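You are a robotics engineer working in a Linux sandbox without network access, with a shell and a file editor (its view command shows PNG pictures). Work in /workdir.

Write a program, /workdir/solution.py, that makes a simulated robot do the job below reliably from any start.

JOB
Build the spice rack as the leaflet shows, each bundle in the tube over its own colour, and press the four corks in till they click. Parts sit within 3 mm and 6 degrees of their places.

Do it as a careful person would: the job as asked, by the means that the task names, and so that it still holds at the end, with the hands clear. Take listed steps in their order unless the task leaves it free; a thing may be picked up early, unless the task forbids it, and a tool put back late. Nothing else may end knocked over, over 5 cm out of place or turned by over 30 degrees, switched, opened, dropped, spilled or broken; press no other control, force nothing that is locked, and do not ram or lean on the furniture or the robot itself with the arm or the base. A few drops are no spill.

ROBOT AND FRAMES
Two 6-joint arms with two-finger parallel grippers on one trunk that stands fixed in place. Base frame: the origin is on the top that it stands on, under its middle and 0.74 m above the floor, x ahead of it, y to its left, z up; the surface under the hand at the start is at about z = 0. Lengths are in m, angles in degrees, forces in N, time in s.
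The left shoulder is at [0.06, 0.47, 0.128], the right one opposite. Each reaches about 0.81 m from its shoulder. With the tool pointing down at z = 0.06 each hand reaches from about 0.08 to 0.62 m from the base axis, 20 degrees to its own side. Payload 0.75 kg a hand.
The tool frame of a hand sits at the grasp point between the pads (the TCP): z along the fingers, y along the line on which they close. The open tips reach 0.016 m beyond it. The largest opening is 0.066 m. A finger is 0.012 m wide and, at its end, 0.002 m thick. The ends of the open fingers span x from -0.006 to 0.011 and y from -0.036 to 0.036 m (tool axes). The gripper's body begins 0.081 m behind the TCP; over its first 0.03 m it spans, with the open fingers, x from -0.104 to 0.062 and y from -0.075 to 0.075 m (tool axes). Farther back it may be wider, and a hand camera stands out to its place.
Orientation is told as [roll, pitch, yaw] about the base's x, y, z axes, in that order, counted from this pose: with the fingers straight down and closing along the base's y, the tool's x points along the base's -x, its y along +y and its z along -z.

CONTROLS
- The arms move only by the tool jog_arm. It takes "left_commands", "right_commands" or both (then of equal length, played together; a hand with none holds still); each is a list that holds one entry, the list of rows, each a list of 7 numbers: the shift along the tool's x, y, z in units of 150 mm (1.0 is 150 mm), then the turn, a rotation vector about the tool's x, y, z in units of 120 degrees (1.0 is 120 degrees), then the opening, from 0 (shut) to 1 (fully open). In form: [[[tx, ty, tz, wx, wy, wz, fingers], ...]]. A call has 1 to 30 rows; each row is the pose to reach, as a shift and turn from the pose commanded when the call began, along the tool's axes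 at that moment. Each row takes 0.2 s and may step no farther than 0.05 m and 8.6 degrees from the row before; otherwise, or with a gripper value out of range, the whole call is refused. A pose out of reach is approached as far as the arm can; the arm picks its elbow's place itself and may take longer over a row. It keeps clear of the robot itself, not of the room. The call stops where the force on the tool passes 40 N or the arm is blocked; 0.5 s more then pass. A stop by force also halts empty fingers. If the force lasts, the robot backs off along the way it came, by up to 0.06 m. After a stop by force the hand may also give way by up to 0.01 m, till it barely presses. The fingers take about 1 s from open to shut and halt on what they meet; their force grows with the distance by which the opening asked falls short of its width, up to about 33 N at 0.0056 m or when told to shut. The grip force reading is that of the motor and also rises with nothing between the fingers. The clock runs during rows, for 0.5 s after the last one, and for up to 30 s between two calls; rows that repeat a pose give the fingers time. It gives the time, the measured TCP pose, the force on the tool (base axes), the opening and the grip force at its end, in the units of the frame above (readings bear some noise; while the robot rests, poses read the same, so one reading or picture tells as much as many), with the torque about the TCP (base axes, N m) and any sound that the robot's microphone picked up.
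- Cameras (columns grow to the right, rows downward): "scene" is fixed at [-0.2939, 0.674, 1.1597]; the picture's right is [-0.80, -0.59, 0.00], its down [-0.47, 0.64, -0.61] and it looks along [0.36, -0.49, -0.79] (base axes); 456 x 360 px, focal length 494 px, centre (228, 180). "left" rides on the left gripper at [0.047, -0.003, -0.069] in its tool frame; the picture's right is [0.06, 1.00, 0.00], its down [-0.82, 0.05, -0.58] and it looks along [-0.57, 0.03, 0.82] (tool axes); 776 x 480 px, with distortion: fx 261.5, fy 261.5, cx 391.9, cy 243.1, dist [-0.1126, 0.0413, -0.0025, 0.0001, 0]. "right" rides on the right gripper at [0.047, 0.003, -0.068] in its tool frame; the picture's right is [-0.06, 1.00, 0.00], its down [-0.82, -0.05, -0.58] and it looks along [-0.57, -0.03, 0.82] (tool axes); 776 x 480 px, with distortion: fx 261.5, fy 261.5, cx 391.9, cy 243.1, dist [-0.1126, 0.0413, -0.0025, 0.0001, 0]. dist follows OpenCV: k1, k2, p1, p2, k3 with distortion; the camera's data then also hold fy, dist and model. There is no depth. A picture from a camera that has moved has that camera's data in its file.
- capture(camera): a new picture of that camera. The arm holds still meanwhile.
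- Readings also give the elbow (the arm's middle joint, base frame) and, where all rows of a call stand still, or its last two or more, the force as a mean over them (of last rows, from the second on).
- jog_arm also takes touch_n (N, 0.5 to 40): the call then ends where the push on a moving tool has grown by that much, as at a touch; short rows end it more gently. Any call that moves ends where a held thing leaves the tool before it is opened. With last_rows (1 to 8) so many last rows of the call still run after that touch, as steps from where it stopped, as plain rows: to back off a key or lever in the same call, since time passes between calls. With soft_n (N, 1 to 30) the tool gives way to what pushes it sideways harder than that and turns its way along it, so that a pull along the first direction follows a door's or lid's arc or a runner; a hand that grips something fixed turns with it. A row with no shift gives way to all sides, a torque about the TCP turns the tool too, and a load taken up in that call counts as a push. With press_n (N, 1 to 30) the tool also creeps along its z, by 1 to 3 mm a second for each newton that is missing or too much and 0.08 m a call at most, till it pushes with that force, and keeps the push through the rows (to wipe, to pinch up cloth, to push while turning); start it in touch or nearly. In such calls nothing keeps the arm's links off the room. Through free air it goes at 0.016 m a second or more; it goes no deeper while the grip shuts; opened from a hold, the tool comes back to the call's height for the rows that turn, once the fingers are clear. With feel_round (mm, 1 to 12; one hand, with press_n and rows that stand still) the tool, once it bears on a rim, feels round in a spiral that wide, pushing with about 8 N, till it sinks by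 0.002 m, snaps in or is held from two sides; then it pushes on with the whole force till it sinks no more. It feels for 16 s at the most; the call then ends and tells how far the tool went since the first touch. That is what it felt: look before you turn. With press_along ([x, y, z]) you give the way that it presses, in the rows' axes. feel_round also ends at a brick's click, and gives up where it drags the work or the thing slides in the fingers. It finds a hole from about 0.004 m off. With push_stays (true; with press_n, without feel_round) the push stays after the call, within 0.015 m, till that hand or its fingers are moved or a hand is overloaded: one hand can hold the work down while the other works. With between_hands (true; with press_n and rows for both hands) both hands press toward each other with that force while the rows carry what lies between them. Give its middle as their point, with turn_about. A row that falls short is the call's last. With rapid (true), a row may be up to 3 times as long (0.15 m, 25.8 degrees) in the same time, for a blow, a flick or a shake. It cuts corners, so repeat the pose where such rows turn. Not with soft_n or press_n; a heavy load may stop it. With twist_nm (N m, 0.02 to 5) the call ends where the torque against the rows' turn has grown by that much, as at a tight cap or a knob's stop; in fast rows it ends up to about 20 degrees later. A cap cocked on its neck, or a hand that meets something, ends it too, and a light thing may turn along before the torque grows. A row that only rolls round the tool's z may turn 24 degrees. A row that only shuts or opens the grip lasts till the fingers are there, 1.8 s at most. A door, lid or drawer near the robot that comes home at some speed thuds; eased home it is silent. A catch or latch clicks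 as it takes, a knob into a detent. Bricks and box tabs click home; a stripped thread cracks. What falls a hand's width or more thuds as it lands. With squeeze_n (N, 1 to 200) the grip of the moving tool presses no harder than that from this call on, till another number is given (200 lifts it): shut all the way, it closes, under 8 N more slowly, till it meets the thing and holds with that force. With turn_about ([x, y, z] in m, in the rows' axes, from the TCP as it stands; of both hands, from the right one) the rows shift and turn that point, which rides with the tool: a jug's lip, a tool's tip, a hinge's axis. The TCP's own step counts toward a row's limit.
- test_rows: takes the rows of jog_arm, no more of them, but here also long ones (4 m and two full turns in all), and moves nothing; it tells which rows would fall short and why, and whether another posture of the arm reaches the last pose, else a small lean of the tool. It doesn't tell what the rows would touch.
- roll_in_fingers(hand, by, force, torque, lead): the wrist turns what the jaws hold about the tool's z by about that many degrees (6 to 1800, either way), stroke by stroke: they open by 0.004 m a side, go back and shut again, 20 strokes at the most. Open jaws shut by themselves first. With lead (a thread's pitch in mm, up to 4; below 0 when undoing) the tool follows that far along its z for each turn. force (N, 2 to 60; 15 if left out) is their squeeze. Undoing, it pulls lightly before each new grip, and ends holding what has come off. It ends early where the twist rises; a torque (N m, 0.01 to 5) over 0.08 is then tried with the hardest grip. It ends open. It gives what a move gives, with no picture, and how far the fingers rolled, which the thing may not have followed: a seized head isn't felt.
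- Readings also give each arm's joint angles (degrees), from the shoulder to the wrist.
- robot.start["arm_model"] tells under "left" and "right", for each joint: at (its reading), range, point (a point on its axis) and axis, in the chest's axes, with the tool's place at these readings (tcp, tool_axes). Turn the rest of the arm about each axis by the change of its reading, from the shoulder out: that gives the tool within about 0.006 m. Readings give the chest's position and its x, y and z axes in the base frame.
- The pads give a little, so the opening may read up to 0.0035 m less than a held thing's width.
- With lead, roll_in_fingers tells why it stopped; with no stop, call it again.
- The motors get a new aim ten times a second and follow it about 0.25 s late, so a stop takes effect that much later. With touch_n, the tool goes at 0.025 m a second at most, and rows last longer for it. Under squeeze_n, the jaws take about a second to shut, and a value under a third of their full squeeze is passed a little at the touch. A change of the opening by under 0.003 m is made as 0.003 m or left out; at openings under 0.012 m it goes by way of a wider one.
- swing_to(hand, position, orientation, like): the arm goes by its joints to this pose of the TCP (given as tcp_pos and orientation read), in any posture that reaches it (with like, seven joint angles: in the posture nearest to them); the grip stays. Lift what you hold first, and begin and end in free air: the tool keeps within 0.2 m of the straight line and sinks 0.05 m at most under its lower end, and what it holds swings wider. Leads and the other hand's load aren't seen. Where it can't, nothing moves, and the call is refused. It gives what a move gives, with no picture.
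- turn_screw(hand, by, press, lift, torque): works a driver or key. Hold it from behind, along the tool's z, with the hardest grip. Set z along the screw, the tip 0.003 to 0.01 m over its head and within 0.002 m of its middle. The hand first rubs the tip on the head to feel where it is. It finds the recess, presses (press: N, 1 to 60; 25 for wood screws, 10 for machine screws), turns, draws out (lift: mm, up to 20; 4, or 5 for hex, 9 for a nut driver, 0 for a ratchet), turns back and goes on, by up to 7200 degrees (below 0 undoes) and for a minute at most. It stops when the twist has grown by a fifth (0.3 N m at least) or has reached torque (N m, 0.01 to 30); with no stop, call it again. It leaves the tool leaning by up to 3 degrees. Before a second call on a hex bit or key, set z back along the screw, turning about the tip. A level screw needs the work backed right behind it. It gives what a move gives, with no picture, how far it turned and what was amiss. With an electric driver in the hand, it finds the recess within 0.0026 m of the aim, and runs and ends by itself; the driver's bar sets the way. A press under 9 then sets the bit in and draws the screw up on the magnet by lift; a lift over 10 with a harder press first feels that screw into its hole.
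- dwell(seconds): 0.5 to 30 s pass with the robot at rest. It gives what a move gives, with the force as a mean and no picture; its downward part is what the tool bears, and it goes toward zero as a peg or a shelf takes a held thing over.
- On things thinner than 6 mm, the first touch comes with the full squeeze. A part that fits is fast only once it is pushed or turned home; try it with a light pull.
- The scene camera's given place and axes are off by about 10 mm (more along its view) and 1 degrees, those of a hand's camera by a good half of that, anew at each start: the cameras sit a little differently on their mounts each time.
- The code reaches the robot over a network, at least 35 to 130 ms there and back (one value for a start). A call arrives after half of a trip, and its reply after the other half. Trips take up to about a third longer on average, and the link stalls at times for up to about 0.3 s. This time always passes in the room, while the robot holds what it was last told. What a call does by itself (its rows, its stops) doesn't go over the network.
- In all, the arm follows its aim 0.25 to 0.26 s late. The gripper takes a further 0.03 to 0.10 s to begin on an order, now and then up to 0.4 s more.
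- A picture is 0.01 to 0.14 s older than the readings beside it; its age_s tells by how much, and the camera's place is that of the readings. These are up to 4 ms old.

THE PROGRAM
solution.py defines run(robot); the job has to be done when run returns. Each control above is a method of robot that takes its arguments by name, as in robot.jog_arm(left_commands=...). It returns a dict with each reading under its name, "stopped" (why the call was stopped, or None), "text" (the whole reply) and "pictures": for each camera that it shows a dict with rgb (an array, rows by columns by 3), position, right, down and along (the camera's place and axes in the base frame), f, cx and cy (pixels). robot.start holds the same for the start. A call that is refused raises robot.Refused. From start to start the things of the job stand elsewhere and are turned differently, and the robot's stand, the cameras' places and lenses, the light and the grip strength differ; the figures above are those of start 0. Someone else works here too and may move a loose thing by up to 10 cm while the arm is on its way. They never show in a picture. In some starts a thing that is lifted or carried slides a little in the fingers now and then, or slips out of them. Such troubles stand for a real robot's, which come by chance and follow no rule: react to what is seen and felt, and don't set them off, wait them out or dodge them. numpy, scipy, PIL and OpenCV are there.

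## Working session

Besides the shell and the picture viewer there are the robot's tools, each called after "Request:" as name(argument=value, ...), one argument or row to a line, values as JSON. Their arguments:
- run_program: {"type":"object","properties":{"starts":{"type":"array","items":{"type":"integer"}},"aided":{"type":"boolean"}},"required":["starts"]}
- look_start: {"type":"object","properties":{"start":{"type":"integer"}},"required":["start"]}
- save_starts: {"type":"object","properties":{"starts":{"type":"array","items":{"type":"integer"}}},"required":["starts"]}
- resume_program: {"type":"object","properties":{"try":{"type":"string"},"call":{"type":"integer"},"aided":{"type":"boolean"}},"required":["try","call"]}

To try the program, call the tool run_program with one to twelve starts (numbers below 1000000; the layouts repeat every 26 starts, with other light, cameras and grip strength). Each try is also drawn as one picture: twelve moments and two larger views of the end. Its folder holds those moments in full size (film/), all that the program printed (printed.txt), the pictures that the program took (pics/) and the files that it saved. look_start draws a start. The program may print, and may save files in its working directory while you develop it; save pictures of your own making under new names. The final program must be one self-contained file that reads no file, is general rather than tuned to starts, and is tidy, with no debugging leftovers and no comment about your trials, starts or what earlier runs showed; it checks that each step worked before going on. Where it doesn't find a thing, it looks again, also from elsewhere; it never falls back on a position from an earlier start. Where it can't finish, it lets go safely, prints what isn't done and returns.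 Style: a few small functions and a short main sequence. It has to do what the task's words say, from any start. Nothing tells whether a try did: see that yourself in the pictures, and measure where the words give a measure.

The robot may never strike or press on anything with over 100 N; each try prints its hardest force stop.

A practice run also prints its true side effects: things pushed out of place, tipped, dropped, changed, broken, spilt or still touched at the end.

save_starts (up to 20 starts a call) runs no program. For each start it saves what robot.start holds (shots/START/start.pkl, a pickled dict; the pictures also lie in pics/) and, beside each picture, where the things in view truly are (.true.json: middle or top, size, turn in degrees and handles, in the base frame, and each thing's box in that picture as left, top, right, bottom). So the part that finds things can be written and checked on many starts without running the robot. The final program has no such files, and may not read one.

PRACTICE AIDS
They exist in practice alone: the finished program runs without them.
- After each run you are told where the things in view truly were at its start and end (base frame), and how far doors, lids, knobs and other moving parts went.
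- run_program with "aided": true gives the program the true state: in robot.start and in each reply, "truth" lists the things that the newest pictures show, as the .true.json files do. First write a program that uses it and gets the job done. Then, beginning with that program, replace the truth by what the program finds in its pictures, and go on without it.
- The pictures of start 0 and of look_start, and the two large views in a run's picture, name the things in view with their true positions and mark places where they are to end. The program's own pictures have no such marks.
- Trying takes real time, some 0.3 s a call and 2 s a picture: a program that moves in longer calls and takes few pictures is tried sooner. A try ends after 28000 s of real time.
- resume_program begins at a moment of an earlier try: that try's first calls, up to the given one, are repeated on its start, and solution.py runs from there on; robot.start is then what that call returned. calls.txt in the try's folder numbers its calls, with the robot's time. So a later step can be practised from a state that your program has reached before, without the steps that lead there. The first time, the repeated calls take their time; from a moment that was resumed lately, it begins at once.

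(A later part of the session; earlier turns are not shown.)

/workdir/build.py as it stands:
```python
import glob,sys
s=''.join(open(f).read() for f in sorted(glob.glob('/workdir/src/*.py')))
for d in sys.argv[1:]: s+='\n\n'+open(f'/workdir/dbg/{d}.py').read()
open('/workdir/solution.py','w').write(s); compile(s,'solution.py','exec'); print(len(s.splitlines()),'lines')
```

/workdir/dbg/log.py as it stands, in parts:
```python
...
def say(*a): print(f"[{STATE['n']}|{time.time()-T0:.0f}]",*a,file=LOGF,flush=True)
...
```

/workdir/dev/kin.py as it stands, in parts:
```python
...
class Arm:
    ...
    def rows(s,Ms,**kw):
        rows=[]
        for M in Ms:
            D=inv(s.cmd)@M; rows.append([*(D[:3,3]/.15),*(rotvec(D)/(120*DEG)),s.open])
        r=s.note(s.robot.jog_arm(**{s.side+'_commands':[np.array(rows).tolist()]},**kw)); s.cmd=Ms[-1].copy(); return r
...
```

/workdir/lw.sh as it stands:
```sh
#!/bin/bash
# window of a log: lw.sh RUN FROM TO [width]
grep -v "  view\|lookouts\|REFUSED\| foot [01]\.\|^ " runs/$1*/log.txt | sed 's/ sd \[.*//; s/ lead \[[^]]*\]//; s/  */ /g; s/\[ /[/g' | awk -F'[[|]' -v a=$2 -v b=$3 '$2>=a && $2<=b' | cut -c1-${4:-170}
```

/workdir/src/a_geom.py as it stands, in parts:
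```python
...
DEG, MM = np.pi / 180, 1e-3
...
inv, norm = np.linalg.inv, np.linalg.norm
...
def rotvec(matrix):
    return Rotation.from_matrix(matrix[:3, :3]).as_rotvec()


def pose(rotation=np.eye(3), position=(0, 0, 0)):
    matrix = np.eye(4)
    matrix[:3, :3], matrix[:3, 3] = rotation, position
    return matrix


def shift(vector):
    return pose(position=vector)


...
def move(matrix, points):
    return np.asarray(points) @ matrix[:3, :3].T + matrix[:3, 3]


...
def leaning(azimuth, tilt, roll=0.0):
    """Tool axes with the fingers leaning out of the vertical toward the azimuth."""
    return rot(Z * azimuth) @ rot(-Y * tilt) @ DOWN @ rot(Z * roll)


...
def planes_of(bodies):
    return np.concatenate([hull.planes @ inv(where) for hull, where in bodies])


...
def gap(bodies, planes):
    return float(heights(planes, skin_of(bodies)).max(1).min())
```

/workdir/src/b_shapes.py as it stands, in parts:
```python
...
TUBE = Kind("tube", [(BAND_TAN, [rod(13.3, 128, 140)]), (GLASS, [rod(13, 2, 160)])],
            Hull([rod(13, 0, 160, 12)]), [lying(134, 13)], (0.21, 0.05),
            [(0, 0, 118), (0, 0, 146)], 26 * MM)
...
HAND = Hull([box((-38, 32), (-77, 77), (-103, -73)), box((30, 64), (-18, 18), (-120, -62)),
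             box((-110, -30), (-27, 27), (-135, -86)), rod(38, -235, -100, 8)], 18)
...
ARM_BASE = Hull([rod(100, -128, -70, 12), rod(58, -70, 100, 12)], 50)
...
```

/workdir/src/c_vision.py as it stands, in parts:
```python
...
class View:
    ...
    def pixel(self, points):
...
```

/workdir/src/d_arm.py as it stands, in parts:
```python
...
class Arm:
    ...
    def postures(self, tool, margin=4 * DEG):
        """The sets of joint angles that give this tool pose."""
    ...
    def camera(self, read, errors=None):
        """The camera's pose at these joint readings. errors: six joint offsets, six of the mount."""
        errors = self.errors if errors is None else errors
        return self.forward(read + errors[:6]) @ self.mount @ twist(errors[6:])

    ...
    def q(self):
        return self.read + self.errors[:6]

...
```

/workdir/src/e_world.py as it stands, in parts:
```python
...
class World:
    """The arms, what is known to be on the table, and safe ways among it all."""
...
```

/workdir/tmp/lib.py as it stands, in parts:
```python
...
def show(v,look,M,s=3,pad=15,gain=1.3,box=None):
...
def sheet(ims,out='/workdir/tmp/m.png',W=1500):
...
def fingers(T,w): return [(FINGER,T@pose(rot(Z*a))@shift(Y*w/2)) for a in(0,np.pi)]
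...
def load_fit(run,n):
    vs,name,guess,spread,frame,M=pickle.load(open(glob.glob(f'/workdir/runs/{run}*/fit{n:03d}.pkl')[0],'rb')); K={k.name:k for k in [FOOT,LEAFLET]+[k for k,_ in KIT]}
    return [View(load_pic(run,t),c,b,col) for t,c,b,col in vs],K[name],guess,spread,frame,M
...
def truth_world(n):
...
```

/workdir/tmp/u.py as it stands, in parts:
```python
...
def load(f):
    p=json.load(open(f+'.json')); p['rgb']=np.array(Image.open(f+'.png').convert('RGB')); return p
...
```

```bash
cd /workdir && ./lw.sh 040_start1 545 740 | grep -v "eyes" | cut -c1-160 | awk '!/glide/ || NR<25'; echo; ./lw.sh 040_start3 190 210; ./lw.sh 040_start3 660 690
```

```text
[546|1212] glide r z47.5 err [1.6 1. 1. ] [0. -0.1 0. ] w32.0 
[547|1213] glide r z47.5 err [1. 0.9 -0.3] [0. -0.1 0. ] w32.0 
[548|1214] glide r z47.5 err [-0.2 -0.1 -0.8] [-0.1 0. 0. ] w32.0 
[549|1216] glide r z17.5 err [-0.3 -0.4 0.6] [0. -0. 0.1] w32.0 
[551|1219] glide r z77.5 err [-1.1 -0.5 -2.1] [-0.3 0.4 -0.2] tip [-1.1 -0.8 -2.6] z 66.2 w14.9 
[553|1224] glide r z28.8 err [-0.4 -0.1 0.1] [0.1 -0.1 0. ] tip [-0.4 -0.1 0.2] z 20.2 w14.9 
[554|1226] glide r z15.8 err [0.3 -0.4 1. ] [0.1 -0.1 0.2] tip [0.3 -0.1 1. ] z 8.0 w14.9 
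[556|1228] glide r z51.2 err [-0.8 -1.3 -0.2] [-0.2 0. -0.1] w23.9 
[557|1229] glide r z81.0 err [-0.7 -1.2 -0.5] [-0.1 -0.1 -0.2] w23.9 
[557|1229] plan lemongrass bundle 23 right cost 3.0 open 32 from [260. -280. 7.6] above [28. 17. 102. 13. 88. -156.] toolz [-4.1 7.6 -5. ] toolx [-2.4 4.4 8.7] 
[561|1235] fit#96 lemongrass bundle 0.60 d [1.4 -2.1 -0. ] [0. 0. 0.5] 
[563|1237] glide r z48.3 err [0.4 -0.5 0.3] [0.2 0.1 -0. ] w32.0 
[564|1238] glide r z18.3 err [0.1 0.3 0.3] [0.2 -0.1 -0. ] w32.0 
[566|1242] glide r z78.3 err [-1. -0.3 -0.8] [-0.3 -0.2 0. ] tip [-0.9 -0.4 -1.2] z 66.5 w14.0 
[567|1244] swing_to {'hand': 'right', 'position': [0.3150933322053155, -0.28361905876682264, 0.25480685610578224], 'orientation': [-0.492318321462097, -29.19619
[567|1244] TROUBLE the lemongrass bundle is not in the fingers
[567|1244] free_hands
[569|1247] follow_foot
[573|1256] survey
[593|1279] foot296,-25 leaf598,-35 rail296,-26 post329,80 post265,-131 vani275,-91 cinn289,-48 veti316,40 tube303,-4 tube317,39 tube290,-48 tube277,-92 cork189,
[593|1280] plan lemongrass bundle 23 right cost 3.4 open 32 from [328.2 -269.5 7.7] above [64. -8. 135. -38. 51. -80.] toolz [-4.1 7.6 -5. ] toolx [2.4 -4.4 -8.
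[596|1285] fit#97 lemongrass bundle 0.70 d [-0.3 -0.4 0. ] [0. 0. 0.5] 
[598|1287] glide r z48.4 err [-0.1 -1. 0.6] [-0.1 0. -0. ] w32.0 
[599|1289] glide r z18.4 err [-0.6 0.9 0.9] [-0. 0.1 0. ] w32.0 
[611|1311] fit#100 lemongrass bundle 0.55 d [-1.5 -1.7 -0.4] [-1.1 0.2 0.2] 55 55 54 45 55 43 47 45 45
[611|1311] fit#101 tube 0.48 d [-0.8 -0.3 0.9] [0.1 -0.1 -0. ] 
[613|1321] PECK lemongrass bundle 103 True [-0.6 -0. -3.1]
[622|1335] LOWER True [0.4 -0.6 1.2]
[628|1342] fit#104 lemongrass bundle 0.50 d [-2. 0.2 -0.5] [-0.7 -2.1 -0. ] 
[628|1358] plan cork 69 left cost 2.5 open 45 from [188.5 323.9 14.1] above [-57. -15. 136. 8. 73. -151.] toolz [1.1 -2.4 -9.7] toolx [-4. 8.8 -2.6] grip [-1.4 
[632|1375] fit#105 cork 0.00 d [0. -0. 0.] [-0. -0. -0.] 
[632|1375] TROUBLE the cork is no longer where it lay
[632|1375] free_hands
[633|1377] follow_foot
[637|1388] survey
[657|1412] foot296,-25 leaf598,-35 rail296,-26 post329,80 post265,-131 vani275,-91 cinn289,-48 veti316,40 tube303,-4 tube317,39 tube290,-48 tube277,-92 lemo301,
[657|1423] plan cork 23 left cost 2.5 open 45 from [249.1 287.8 14.1] above [-51. -3. 123. 10. 72. -145.] toolz [1.1 -2.4 -9.7] toolx [-4. 8.8 -2.6] grip [-1.4 
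[659|1434] fit#106 cork 0.71 d [-0.3 0.1 -0.1] [0. -0. 0.1] 
[673|1461] fit#109 cork 0.85 d [-0.7 2. -0.1] [-1.1 -0.1 -0. ] 85
[673|1461] fit#110 tube 0.39 d [0.3 0.6 -0.2] [0. 0.1 -0. ] 
[676|1477] PECK cork 10 False [0.2 0.4 -0. ]
[681|1487] fit#113 cork 1.00 d [1.2 -1.1 0.4] [-0.2 -0.9 -0.2] 100
[681|1487] fit#114 tube 0.34 d [0.3 0.2 0.1] [0. 0.1 0. ] 
[684|1502] PECK cork 10 False [-2.1 0.9 -1.5]
[689|1509] fit#117 cork 0.93 d [-0.7 1. -0.4] [0.3 0.2 -0.1] 93
[689|1509] fit#118 tube 0.36 d [0.3 0.4 -0. ] [0. 0.2 -0. ] 
[691|1520] PECK cork 10 False [-1.2 -0.2 -1.2]
[696|1527] fit#121 cork 0.90 d [0.6 -1.1 0.7] [-0.4 -0.6 -0.1] 90
[696|1527] fit#122 tube 0.41 d [0.4 0. 0.3] [0.2 -0. 0. ] 
[698|1540] PECK cork 10 False [-0.2 0.1 -1.4]
[703|1547] fit#125 cork 0.99 d [-0.1 0.6 -0.6] [-0.1 -0.4 -0.1] 99
[703|1547] fit#126 tube 0.38 d [0.2 0.6 -0.3] [0. 0.1 0. ] 
[705|1560] PECK cork 10 False [-0.6 0.7 -0.4]
[710|1567] fit#129 cork 0.83 d [0.3 -0.2 0.6] [0.5 0.3 -0.1] 83
[710|1567] fit#130 tube 0.36 d [0.4 0.2 0.4] [0.1 0.1 0. ] 
[712|1578] PECK cork 10 False [-1.1 0.3 -0.1]
[717|1584] fit#133 cork 0.99 d [-1. 1. -1.] [0.5 0.8 -0.1] 99
[717|1584] fit#134 tube 0.40 d [0.5 0.3 0.1] [-0.1 0.4 -0. ] 
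[719|1594] PECK cork 10 False [-0.1 0.5 0.3]
[724|1601] fit#137 cork 0.97 d [0.7 -0.5 0.5] [-0.7 -0.5 -0.1] 97
[724|1601] fit#138 tube 0.46 d [0.2 0.7 -0.3] [-0.1 0.2 -0. ] 
[726|1611] PECK cork 10 False [-0.1 1. 0.7]
[728|1614] TROUBLE the cork does not go in
[728|1614] free_hands
[737|1633] follow_foot

[190|433] glide l z145.9 err [-0.7 0.1 -2.5] [0.1 0.1 -0. ] w54.1 
[191|435] glide l z173.4 err [-1.1 1.4 -1.9] [0. 0.1 -0. ] w54.1 
[198|446] fit#38 rail 0.88 d [-1. 0.6 0.6] [-0.2 -0.7 -0.1] 
[198|447] plan tube -69 right cost 6.8 open 32 from [266.5 -241.6 13.1] above [40. 6. 112. 0. 62. 40.] toolz [9.8 2. -0. ] toolx [-0. -0. -10.] grip [-8. 0. 146.]
[203|455] fit#39 tube 0.86 d [0.1 -0.2 0.2] [-0. -0. 0.1] 
[205|457] glide r z51.3 err [-0.2 -0.4 1. ] [-0.1 0.1 -0.1] w32.5 
[206|459] glide r z21.3 err [-0. -0.4 -0.6] [-0. 0.2 0. ] w32.5 
[208|462] jog_arm {} (right hand): the held thing left the tool; the commanded pose is now the []
[208|462] TROUBLE the tube is not in the fingers
[208|462] free_hands
[209|463] follow_foot
[660|1453] glide r z211.1 err [-0.2 0.4 -2.1] [-0.1 0.1 0.2] tip [-0.5 0.2 -2.1] z 82.5 w14.0 
[661|1455] glide r z197.1 err [-0.5 0.5 -0.5] [-0. 0.1 0.3] tip [-0.8 0.4 -0.5] z 70.0 w14.0 
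[661|1455] LOWER True [-0.8 0.4 0.3]
[663|1459] glide r z212.6 err [-0.2 0.9 -0.4] [0. -0.1 -0.1] w24.0 
[664|1460] glide r z242.2 err [-0.9 0.1 -0.1] [-0.1 0. -0. ] w24.0 
[667|1464] fit#120 cinnamon bundle 0.50 d [-0.1 0.5 -0.4] [-0.4 -0.9 0. ] 
[667|1485] plan cork 69 right cost 2.3 open 45 from [544.7 -349.6 14. ] above [14. 31. 71. 0. 78. -106.] toolz [0. 0. -10.] toolx [9.9 -1.2 0. ] grip [0. 0. 29.]
[672|1506] fit#121 cork 0.87 d [0.5 0.6 -0.1] [0. 0. 0.] 
[674|1508] glide r z58.9 err [-0.8 -0.1 0.1] [-0. 0. 0.2] w45.0 
[675|1510] glide r z28.9 err [-0.1 0.5 -0.9] [0.1 -0. 0.1] w45.0 
[677|1514] glide r z88.9 err [1. -0.4 -0.8] [0.1 -0. -0. ] tip [1. -0.3 -0.8] z 60.9 w27.3 
[681|1521] glide r z214.2 err [0.2 -0.4 1. ] [0.2 -0. 0.1] tip [0.2 -0.3 1. ] z 188.0 w27.3 
[681|1522] eyes [array([107.3, 106. , 124.4]), array([-87. , 94.8, 76.9])]
[683|1529] TROUBLE the left arm finds no free way
[683|1529] free_hands
[688|1541] glide r z39.1 err [0.5 -0.1 0.8] [0. 0.2 0.1] tip [0.5 -0.1 0.8] z 12.6 w27.4 
[689|1543] glide r z26.1 err [-1.1 -0.3 1. ] [0. -0.1 0.2] tip [-1.1 -0.2 1. ] z -0.1 w27.4 
```

```bash
cd /workdir && cat > dbg/selfc.py <<'E'
def _run(robot):
    w=World(robot); rng=np.random.default_rng(1); out=[]
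    for arm in w.arms:
        s=np.sign(arm.shoulder[1])
        while len(out)<(500 if s>0 else 800):
            if len(out)%5==4: c=np.r_[rng.uniform(.08,.2),rng.uniform(-.02,.15)*s]
            else: r,a=rng.uniform(.12,.24),rng.uniform(-1.5,.2); c=arm.shoulder[:2]+r*np.r_[np.cos(a),s*np.sin(a)]
            T=pose(leaning(rng.uniform(0,7),rng.choice([0,0,15,20,30,45])*DEG,rng.choice([0,np.pi])),np.r_[c,rng.choice([.018,.018,.03,.08])])
            qs=arm.postures(T)
            if not qs: continue
            step=inv(arm.tool)@T
            try: r=robot.r.test_rows(**{arm.side+'_commands':[[[*(step[:3,3]/.15).tolist(),*(rotvec(step)/(120*DEG)).tolist(),1.0]]]})
            except robot.Refused as e: say('REF',e); continue
            out.append((arm.side,T,r['text']))
            if len(out)<8: say(r['text'][:500])
    pickle.dump(out,open('selfc.pkl','wb'))
E
python build.py log selfc; ls runs/040_start1/fit11[0-4].jpg; python - <<'E'
exec(open('/workdir/tmp/lib.py').read())
ims=[]
for n in (113,114,133,134):
    vs,k,g,sp,fr,M=load_fit('040_start1',n)
    for v in vs:
        c=v.pixel(np.array([[.3015,-.004,.175]]))[0].astype(int); ims.append(show(v,k.look,M,4,box=(c[0]-45,c[1]-45,c[0]+45,c[1]+45))[::-1,::-1] if v.camera[2,1]>0 else show(v,k.look,M,4,box=(c[0]-45,c[1]-45,c[0]+45,c[1]+45)))
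    print(n,k.name,move(M,Z*(.16 if k is TUBE else 0))*1000)
sheet(ims)
E
```

```text
1594 lines
runs/040_start1/fit110.jpg
runs/040_start1/fit111.jpg
runs/040_start1/fit112.jpg
runs/040_start1/fit113.jpg
runs/040_start1/fit114.jpg
113 cork [304.64  -4.66 186.61]
114 tube [302.98  -3.51 172.97]
133 cork [302.15  -2.4  186.48]
134 tube [303.19  -3.39 172.96]
```

Request:
run_program(
  starts=[0],
  aided=true,
)

```text
start 0: the program ran to its end; ended at 48 s after 800 calls; force stops 0; side effects: none; picture: runs/041_start0/film.png
truly, at the start (base frame, m): basalt foot middle [0.407, 0.076, 0.017], turned 79.0 degrees; rack post middle [0.327, 0.371, 0.011], turned -18.0 degrees; rack post middle [0.325, -0.321, 0.011], turned -96.0 degrees; rack rail middle [0.2, 0.365, 0.008], turned -92.0 degrees; spice tube middle [0.266, -0.236, 0.013], turned 94.0 degrees; spice tube middle [0.265, -0.19, 0.013], turned 90.0 degrees; spice tube middle [0.261, -0.14, 0.013], turned 91.0 degrees; spice tube middle [0.447, -0.226, 0.013], turned 91.0 degrees; vanilla bundle middle [0.255, -0.28, 0.008], turned 90.0 degrees; cinnamon bundle middle [0.432, -0.095, 0.008], turned 100.0 degrees; lemongrass bundle middle [0.431, -0.179, 0.008], turned 95.0 degrees; vetiver bundle middle [0.415, -0.28, 0.008], turned 90.0 degrees; tube cork middle [0.288, -0.423, 0.013], turned 30.0 degrees; tube cork middle [0.573, -0.315, 0.013], turned 51.0 degrees; tube cork middle [0.299, 0.254, 0.013], turned -159.0 degrees; tube cork middle [0.281, -0.047, 0.013], turned -81.0 degrees
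truly, at the end (base frame, m): basalt foot middle [0.407, 0.076, 0.017], turned 79.0 degrees; rack post middle [0.327, 0.371, 0.011], turned -18.0 degrees; rack post middle [0.325, -0.321, 0.011], turned -96.0 degrees; rack rail middle [0.2, 0.365, 0.008], turned -92.0 degrees; spice tube middle [0.266, -0.236, 0.013], turned 94.0 degrees; spice tube middle [0.265, -0.19, 0.013], turned 90.0 degrees; spice tube middle [0.261, -0.14, 0.013], turned 91.0 degrees; spice tube middle [0.447, -0.226, 0.013], turned 91.0 degrees; vanilla bundle middle [0.255, -0.28, 0.008], turned 90.0 degrees; cinnamon bundle middle [0.432, -0.095, 0.008], turned 100.0 degrees; lemongrass bundle middle [0.431, -0.179, 0.008], turned 95.0 degrees; vetiver bundle middle [0.415, -0.28, 0.008], turned 90.0 degrees; tube cork middle [0.288, -0.423, 0.013], turned 30.0 degrees; tube cork middle [0.573, -0.315, 0.013], turned 51.0 degrees; tube cork middle [0.299, 0.254, 0.013], turned -159.0 degrees; tube cork middle [0.281, -0.047, 0.013], turned -81.0 degrees
```

View /workdir/tmp/m.png

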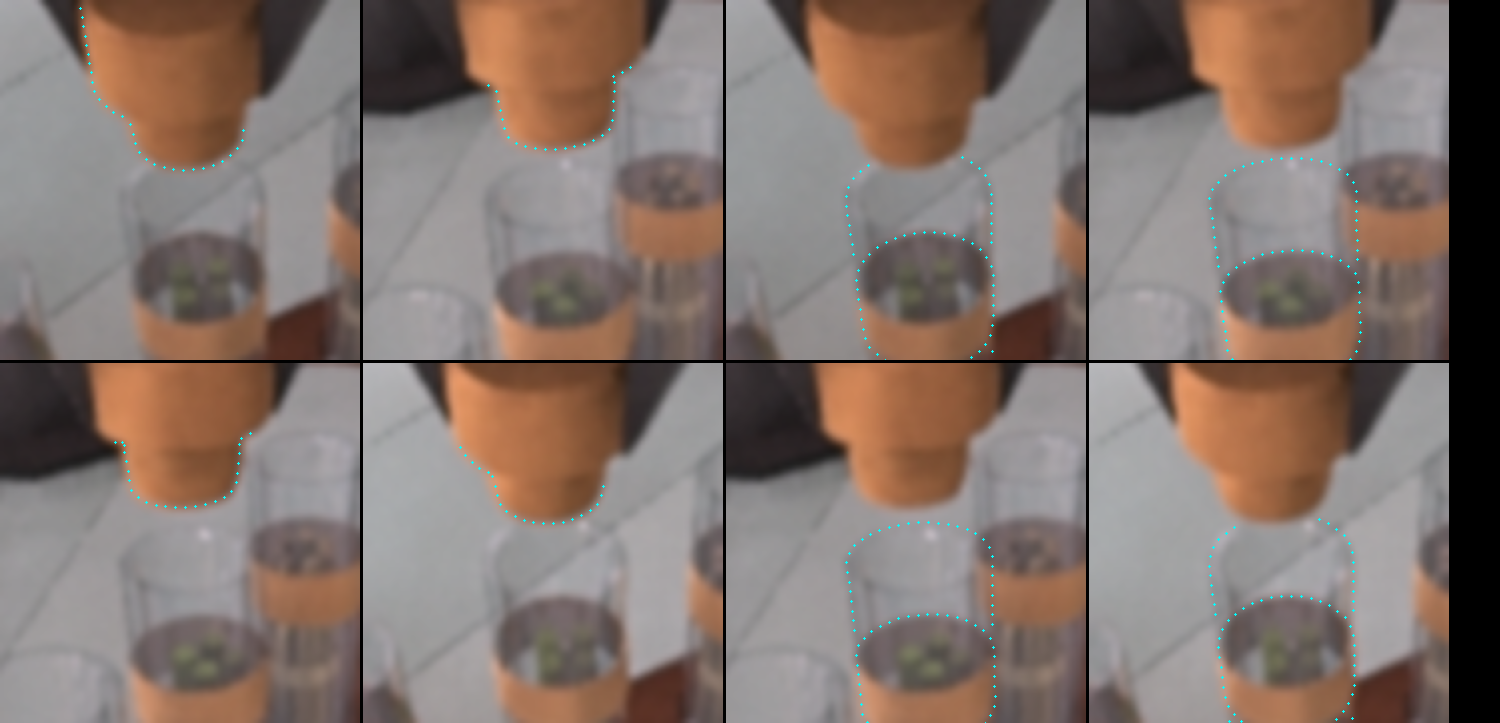

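```bash
cd /workdir && cat > tmp/stat.py <<'E'
import re,sys,glob,collections
for pat in sys.argv[1:]:
  for f in sorted(glob.glob(f'/workdir/runs/{pat}*/log.txt')):
    out=[]
    for l in open(f):
        l=l.split('] ',1)[-1]
        if m:=re.match(r'plan (\w+) (?:bundle )?(\S+).*? (left|right) cost (\S+)',l): out.append(f" {m[1][:4]}{'>T' if m[2]=='TABLE' else ''}{m[3][0].upper()}:")
        elif l.startswith('PECK'): out.append('+' if 'True' in l else '-')
        elif l.startswith('LOWER False'): out.append('J')
        elif l.startswith('TROUBLE'): out.append('!')
        elif l.startswith('press'): out.append(' P')
        elif l.startswith('PUSH') and 'CLICK' in l and not out[-1].isdigit(): out.append(re.search(r'(\d+)\. *\]',l)[1])
    print(f.split('/')[3][4:],''.join(out))
E
python tmp/stat.py 040; grep -h "plan tube" -A12 runs/0[34]*/log.txt | grep "plan tube\|left the tool" | sed 's/.*plan tube \(TABLE\)\?.*toolz \(\[[^]]*\]\).*grip/\1 \2/; s/.*left the tool.*/LOST/; s/  */ /g' | awk '{print $NF}' | tr '\n' ' '; head -c 1500 runs/041*/log.txt
```

```text
start0  postL:+ postR:+ railL:! railL:! railL:! railL:! railL:! railL:! cinn>TR: railL:+ tubeR:++ tubeR:++ tubeR:++ tubeR:-++ vaniR:++ lemoR:+ cinnR:+ veti>TR: vetiL:+ corkL:--+ corkR:+ corkL:+ corkR:--+ P8 P8 P8 P8
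start1  postL:+ postR:+ railL:+ tubeR:++ tube>TR: tubeL:++ tube>TR: tubeR:++ tube>TR: tubeR:++ vaniR:+ vetiR:+ cinn>TR: cinnR:+ lemo>TR: lemoR:! lemoR:+ corkL:! corkL:--------! corkL:+ corkR:+ corkL:+ corkR:----+ P10 P8 P8 P8
start2  postL:+ postR:+ railL:! railL:! railL:! railL:+J! railL:! railL:! cinn>TR: railL:! railL:! railL:! railL:! railL:! railL:! railL:!
start3  postL:-+ postR:+ railL:+ tubeR:! tube>TR: tubeL:++ tube>TR: tubeL:++ tube>TR: tubeR:++ tube>TR: tubeR:++ vaniR:+--+ vetiR:+ lemoR:+ cinn>TR: cinnR:+ corkR:! corkR:+ corkR:-+ corkL:+ corkR:-----+ P14 P8 P10 P6
120.1] 120.1] 146.] 80.] ] 16.] LOST LOST 77.3] 146.] 120.1] 80.] ] 120.1] 80.] ] ] 148.1] 146.] 146.] 120.1] 148.1] 48.5] ] 80.] ] 22.4] ] 146.] LOST 48.5] ] 19.7] 120.1] 22.4] 146.] 80.] 148.1] [0|0] left hand would fall short: row 1 (row 1: the arm would meet the robot's body; short by 0.028 m and 7.0 degrees; no clear posture reaches the last pose from here; it does with the tool turned by [7.0, 11.0, 7.0] degrees about the base axes)
[0|0] every row is in reach
[0|1] left hand would fall short: row 1 (row 1: the arm would meet the robot's body; short by 0.065 m and 21.0 degrees; no clear posture reaches the last pose from here)
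[0|1] left hand would fall short: row 1 (row 1: the arm would meet the robot's body; short by 0.02 m and 3.0 degrees; no clear posture reaches the last pose from here; it does with the tool turned by [15.0, 21.0, 15.0] degrees about the base axes)
[0|1] every row is in reach
[0|1] every row is in reach
[0|1] left hand would fall short: row 1 (row 1: the arm would meet the robot's body; short by 0.016 m and 6.0 degrees; no clear posture reaches the last pose from here; it does with the tool turned by [13.0, 7.0, 4.0] degrees about the base axes)
```

```bash
cd /workdir && cat > tmp/selfc.py <<'E'
exec(open('/workdir/tmp/lib.py').read())
import re,collections
w=truth_world(0); D=pickle.load(open('runs/041_start0/selfc.pkl','rb')); rows=[]
print(collections.Counter(re.sub(r'[-\d.]+','',t)[:170] for _,_,t in D).most_common(8))
for side,T,t in D:
    arm=w.arms[side=='right']; q=min(arm.postures(T),key=lambda q:abs(q[3]))
    if 'every row' in t: bad=0
    elif "robot's body" in t and 'no clear' in t: bad=1
    else: continue
    base=planes_of([(ARM_BASE,shift(arm.shoulder))]); trunk=planes_of(w.fixed[:1])
    wrist=move(T,-Z*arm.links[2])
    rows.append([bad,gap(arm.fingers(T,.066),base),gap([(HAND,T)],base),gap(arm.fingers(T,.066)+[(HAND,T)],trunk),norm((T[:3,3]-arm.shoulder)[:2]),norm((wrist-arm.shoulder)[:2]),T[2,3],*(q/DEG/1000),norm(T[:2,3])])
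R=np.array(rows); R[:,1:]*=1000; near=R[:,-1]>220
np.set_printoptions(precision=0)
for name,S,cols in(('base',R[near],(1,2,4,9)),('trunk',R[~near],(3,))):
  for c in cols:
    edges=np.unique(np.percentile(S[:,c],np.arange(0,101,10)).round()); print(name,c,[(int(a),'%d/%d'%(S[(S[:,c]>=a)&(S[:,c]<b),0].sum(),((S[:,c]>=a)&(S[:,c]<b)).sum())) for a,b in zip(edges,edges[1:])])
S=R[near]; m=np.minimum(S[:,1],S[:,2]); print(S[(S[:,0]==1)][np.argsort(-m[S[:,0]==1])][:12]); print(S[(S[:,0]==0)][np.argsort(m[S[:,0]==0])][:8])
pickle.dump(R,open('tmp/R.pkl','wb'))
E
python tmp/selfc.py
```

```text
[('every row is in reach', 510), ("left hand would fall short: row  (row : the arm would meet the robot's body; short by  m and  degrees; no clear posture reaches the last pose from here; it does with the ", 76), ("left hand would fall short: row  (row : the arm would meet the robot's body; short by  m and  degrees; no clear posture reaches the last pose from here)", 56), ("right hand would fall short: row  (row : the arm would meet the robot's body; short by  m and  degrees; no clear posture reaches the last pose from here; it does with the", 35), ("right hand would fall short: row  (row : the arm would meet the robot's body; short by  m and  degrees; no clear posture reaches the last pose from here)", 33), ('right hand would fall short: row  (row : joint  at its end ( is at the shoulder); short by  m and  degrees; another posture of the arm reaches the last pose)', 30), ('left hand would fall short: row  (row : joint  at its end ( is at the shoulder); short by  m and  degrees; another posture of the arm reaches the last pose)', 28), ('left hand would fall short: row  (row : joint  at its end ( is at the shoulder); short by  m and  degrees; no clear posture reaches the last pose from here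; it does with ', 16)]
base 1 [(-29, '57/57'), (-12, '61/61'), (0, '42/54'), (9, '21/63'), (18, '7/59'), (28, '1/57'), (38, '2/60'), (48, '0/54'), (58, '0/61'), (71, '0/59')]
base 2 [(-50, '54/58'), (-13, '47/55'), (2, '45/59'), (14, '25/62'), (23, '11/60'), (32, '4/60'), (37, '2/65'), (45, '1/47'), (53, '1/57'), (69, '0/61')]
base 4 [(120, '57/58'), (134, '46/58'), (146, '34/63'), (160, '23/59'), (171, '19/51'), (182, '6/60'), (192, '4/60'), (207, '2/63'), (221, '0/54'), (232, '0/59')]
base 9 [(87, '1/59'), (136, '3/51'), (141, '3/69'), (144, '1/43'), (146, '6/72'), (149, '12/57'), (152, '32/60'), (155, '33/49'), (158, '52/68'), (162, '46/54')]
trunk 3 [(-34, '6/12'), (-20, '2/11'), (-6, '0/14'), (6, '0/12'), (18, '0/12'), (28, '0/13'), (36, '0/13'), (51, '0/12'), (65, '0/13'), (81, '0/12')]
[[   1.   17.   19.  408.  193.  174.   30.   29.  -15.  155.  -40.   50.  124.  528.]
 [   1.   15.   32.  342.  149.  196.   80.   -7.  -22.  144.  -13.   74.  -33.  455.]
 [   1.   15.   68.  321.  150.  267.   80.  -11.   -2.  136.  -17.   88.  -17.  427.]
 [   1.   14.   15.  206.  160.  174.   80.  -79.  -19.  153.   39.   76. -140.  439.]
 [   1.   13.   18.  379.  149.  193.   80.   12.  -20.  147.  -23.   76.  -39.  469.]
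 [   1.   11.   34.  379.  158.  158.   30.   -2.  -24.  155.    0.   49.  -30.  524.]
 [   1.   10.   14.  377.  163.  228.   18.   16.    5.  147.  -33.   68.  158.  462.]
 [   1.   10.   33.  340.  172.  172.   18.  -19.  -19.  154.    0.   45.  -82.  469.]
 [   1.   10.   32.  353.  175.  175.   18.   14.  -18.  153.    0.   44.  119.  487.]
 [   1.    9.   48.  424.  143.  243.   80.  -29.   -6.  140.   22.   86.   22.  508.]
 [   1.    9.   22.  357.  170.  178.   18.   12.  -16.  153.  -19.   48.  120.  509.]
 [   1.    9.   29.  314.  183.  166.   30.  -34.  -20.  155.   28.   47. -106.  492.]]
[[   0.   26.  -24.  306.  189.   70.   80.   57.  -50.  169.  -54.   47.   90.  476.]
 [   0.    2.  -20.  334.  151.   99.   80.  -10.  -45.  161.   33.   64.   84.  436.]
 [   0.   23.  -15.  203.  138.   87.   80.  -75.  -52.  159.   -4.   59.   13.  345.]
 [   0.   25.  -13.  361.  146.   82.   80.   -9.  -53.  160.   11.   55.  -31.  521.]
 [   0.   56.  -10.  395.  236.   97.   80.    1.  -40.  166.   47.   15.  -58.  591.]
 [   0.   18.   -9.  396.  161.  161.   18.   11.  -21.  156.    0.   45.  167.  546.]
 [   0.   17.   -6.  313.  142.  142.   80.   22.  -36.  151.    0.   65. -147.  459.]
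 [   0.   53.   -6.  254.  239.  102.   80.  -53.  -38.  165.   58.   19.  -73.  399.]]
```

```bash
cd /workdir && cat > tmp/bun.py <<'E'
exec(open('/workdir/tmp/lib.py').read())
import re
def cases(pat):
  for f in sorted(glob.glob(f'/workdir/runs/{pat}*/log.txt')):
    run=f.split('/')[3]; cur=None
    for l in open(f):
        if ' plan ' in l: cur=[] if 'bundle' in l and 'TABLE' not in l else None
        elif cur is not None and (m:=re.search(r'fit#(\d+) (tube|\w+ bundle)',l)):
            cur.append((int(m[1]),m[2]))
            if len(cur)>3 and 'bundle' in m[2] and l.split(' sd ')[0].rstrip().endswith(']'): yield run,[n for n,k in cur if k=='tube'][0],int(m[1])
if __name__=='__main__':
  ims=[]
  for run,a,b in list(cases('040'))[:12]:
    va,*_=load_fit(run,a); vb,k,g,sp,fr,M=load_fit(run,b)
    for v in vb:
        im=show(v,k.look,g,2,pad=22); ims.append(im[::-1,::-1] if v.camera[2,1]>0 else im)
  sheet(ims)
E
python tmp/bun.py
```

```text
(no output)
```

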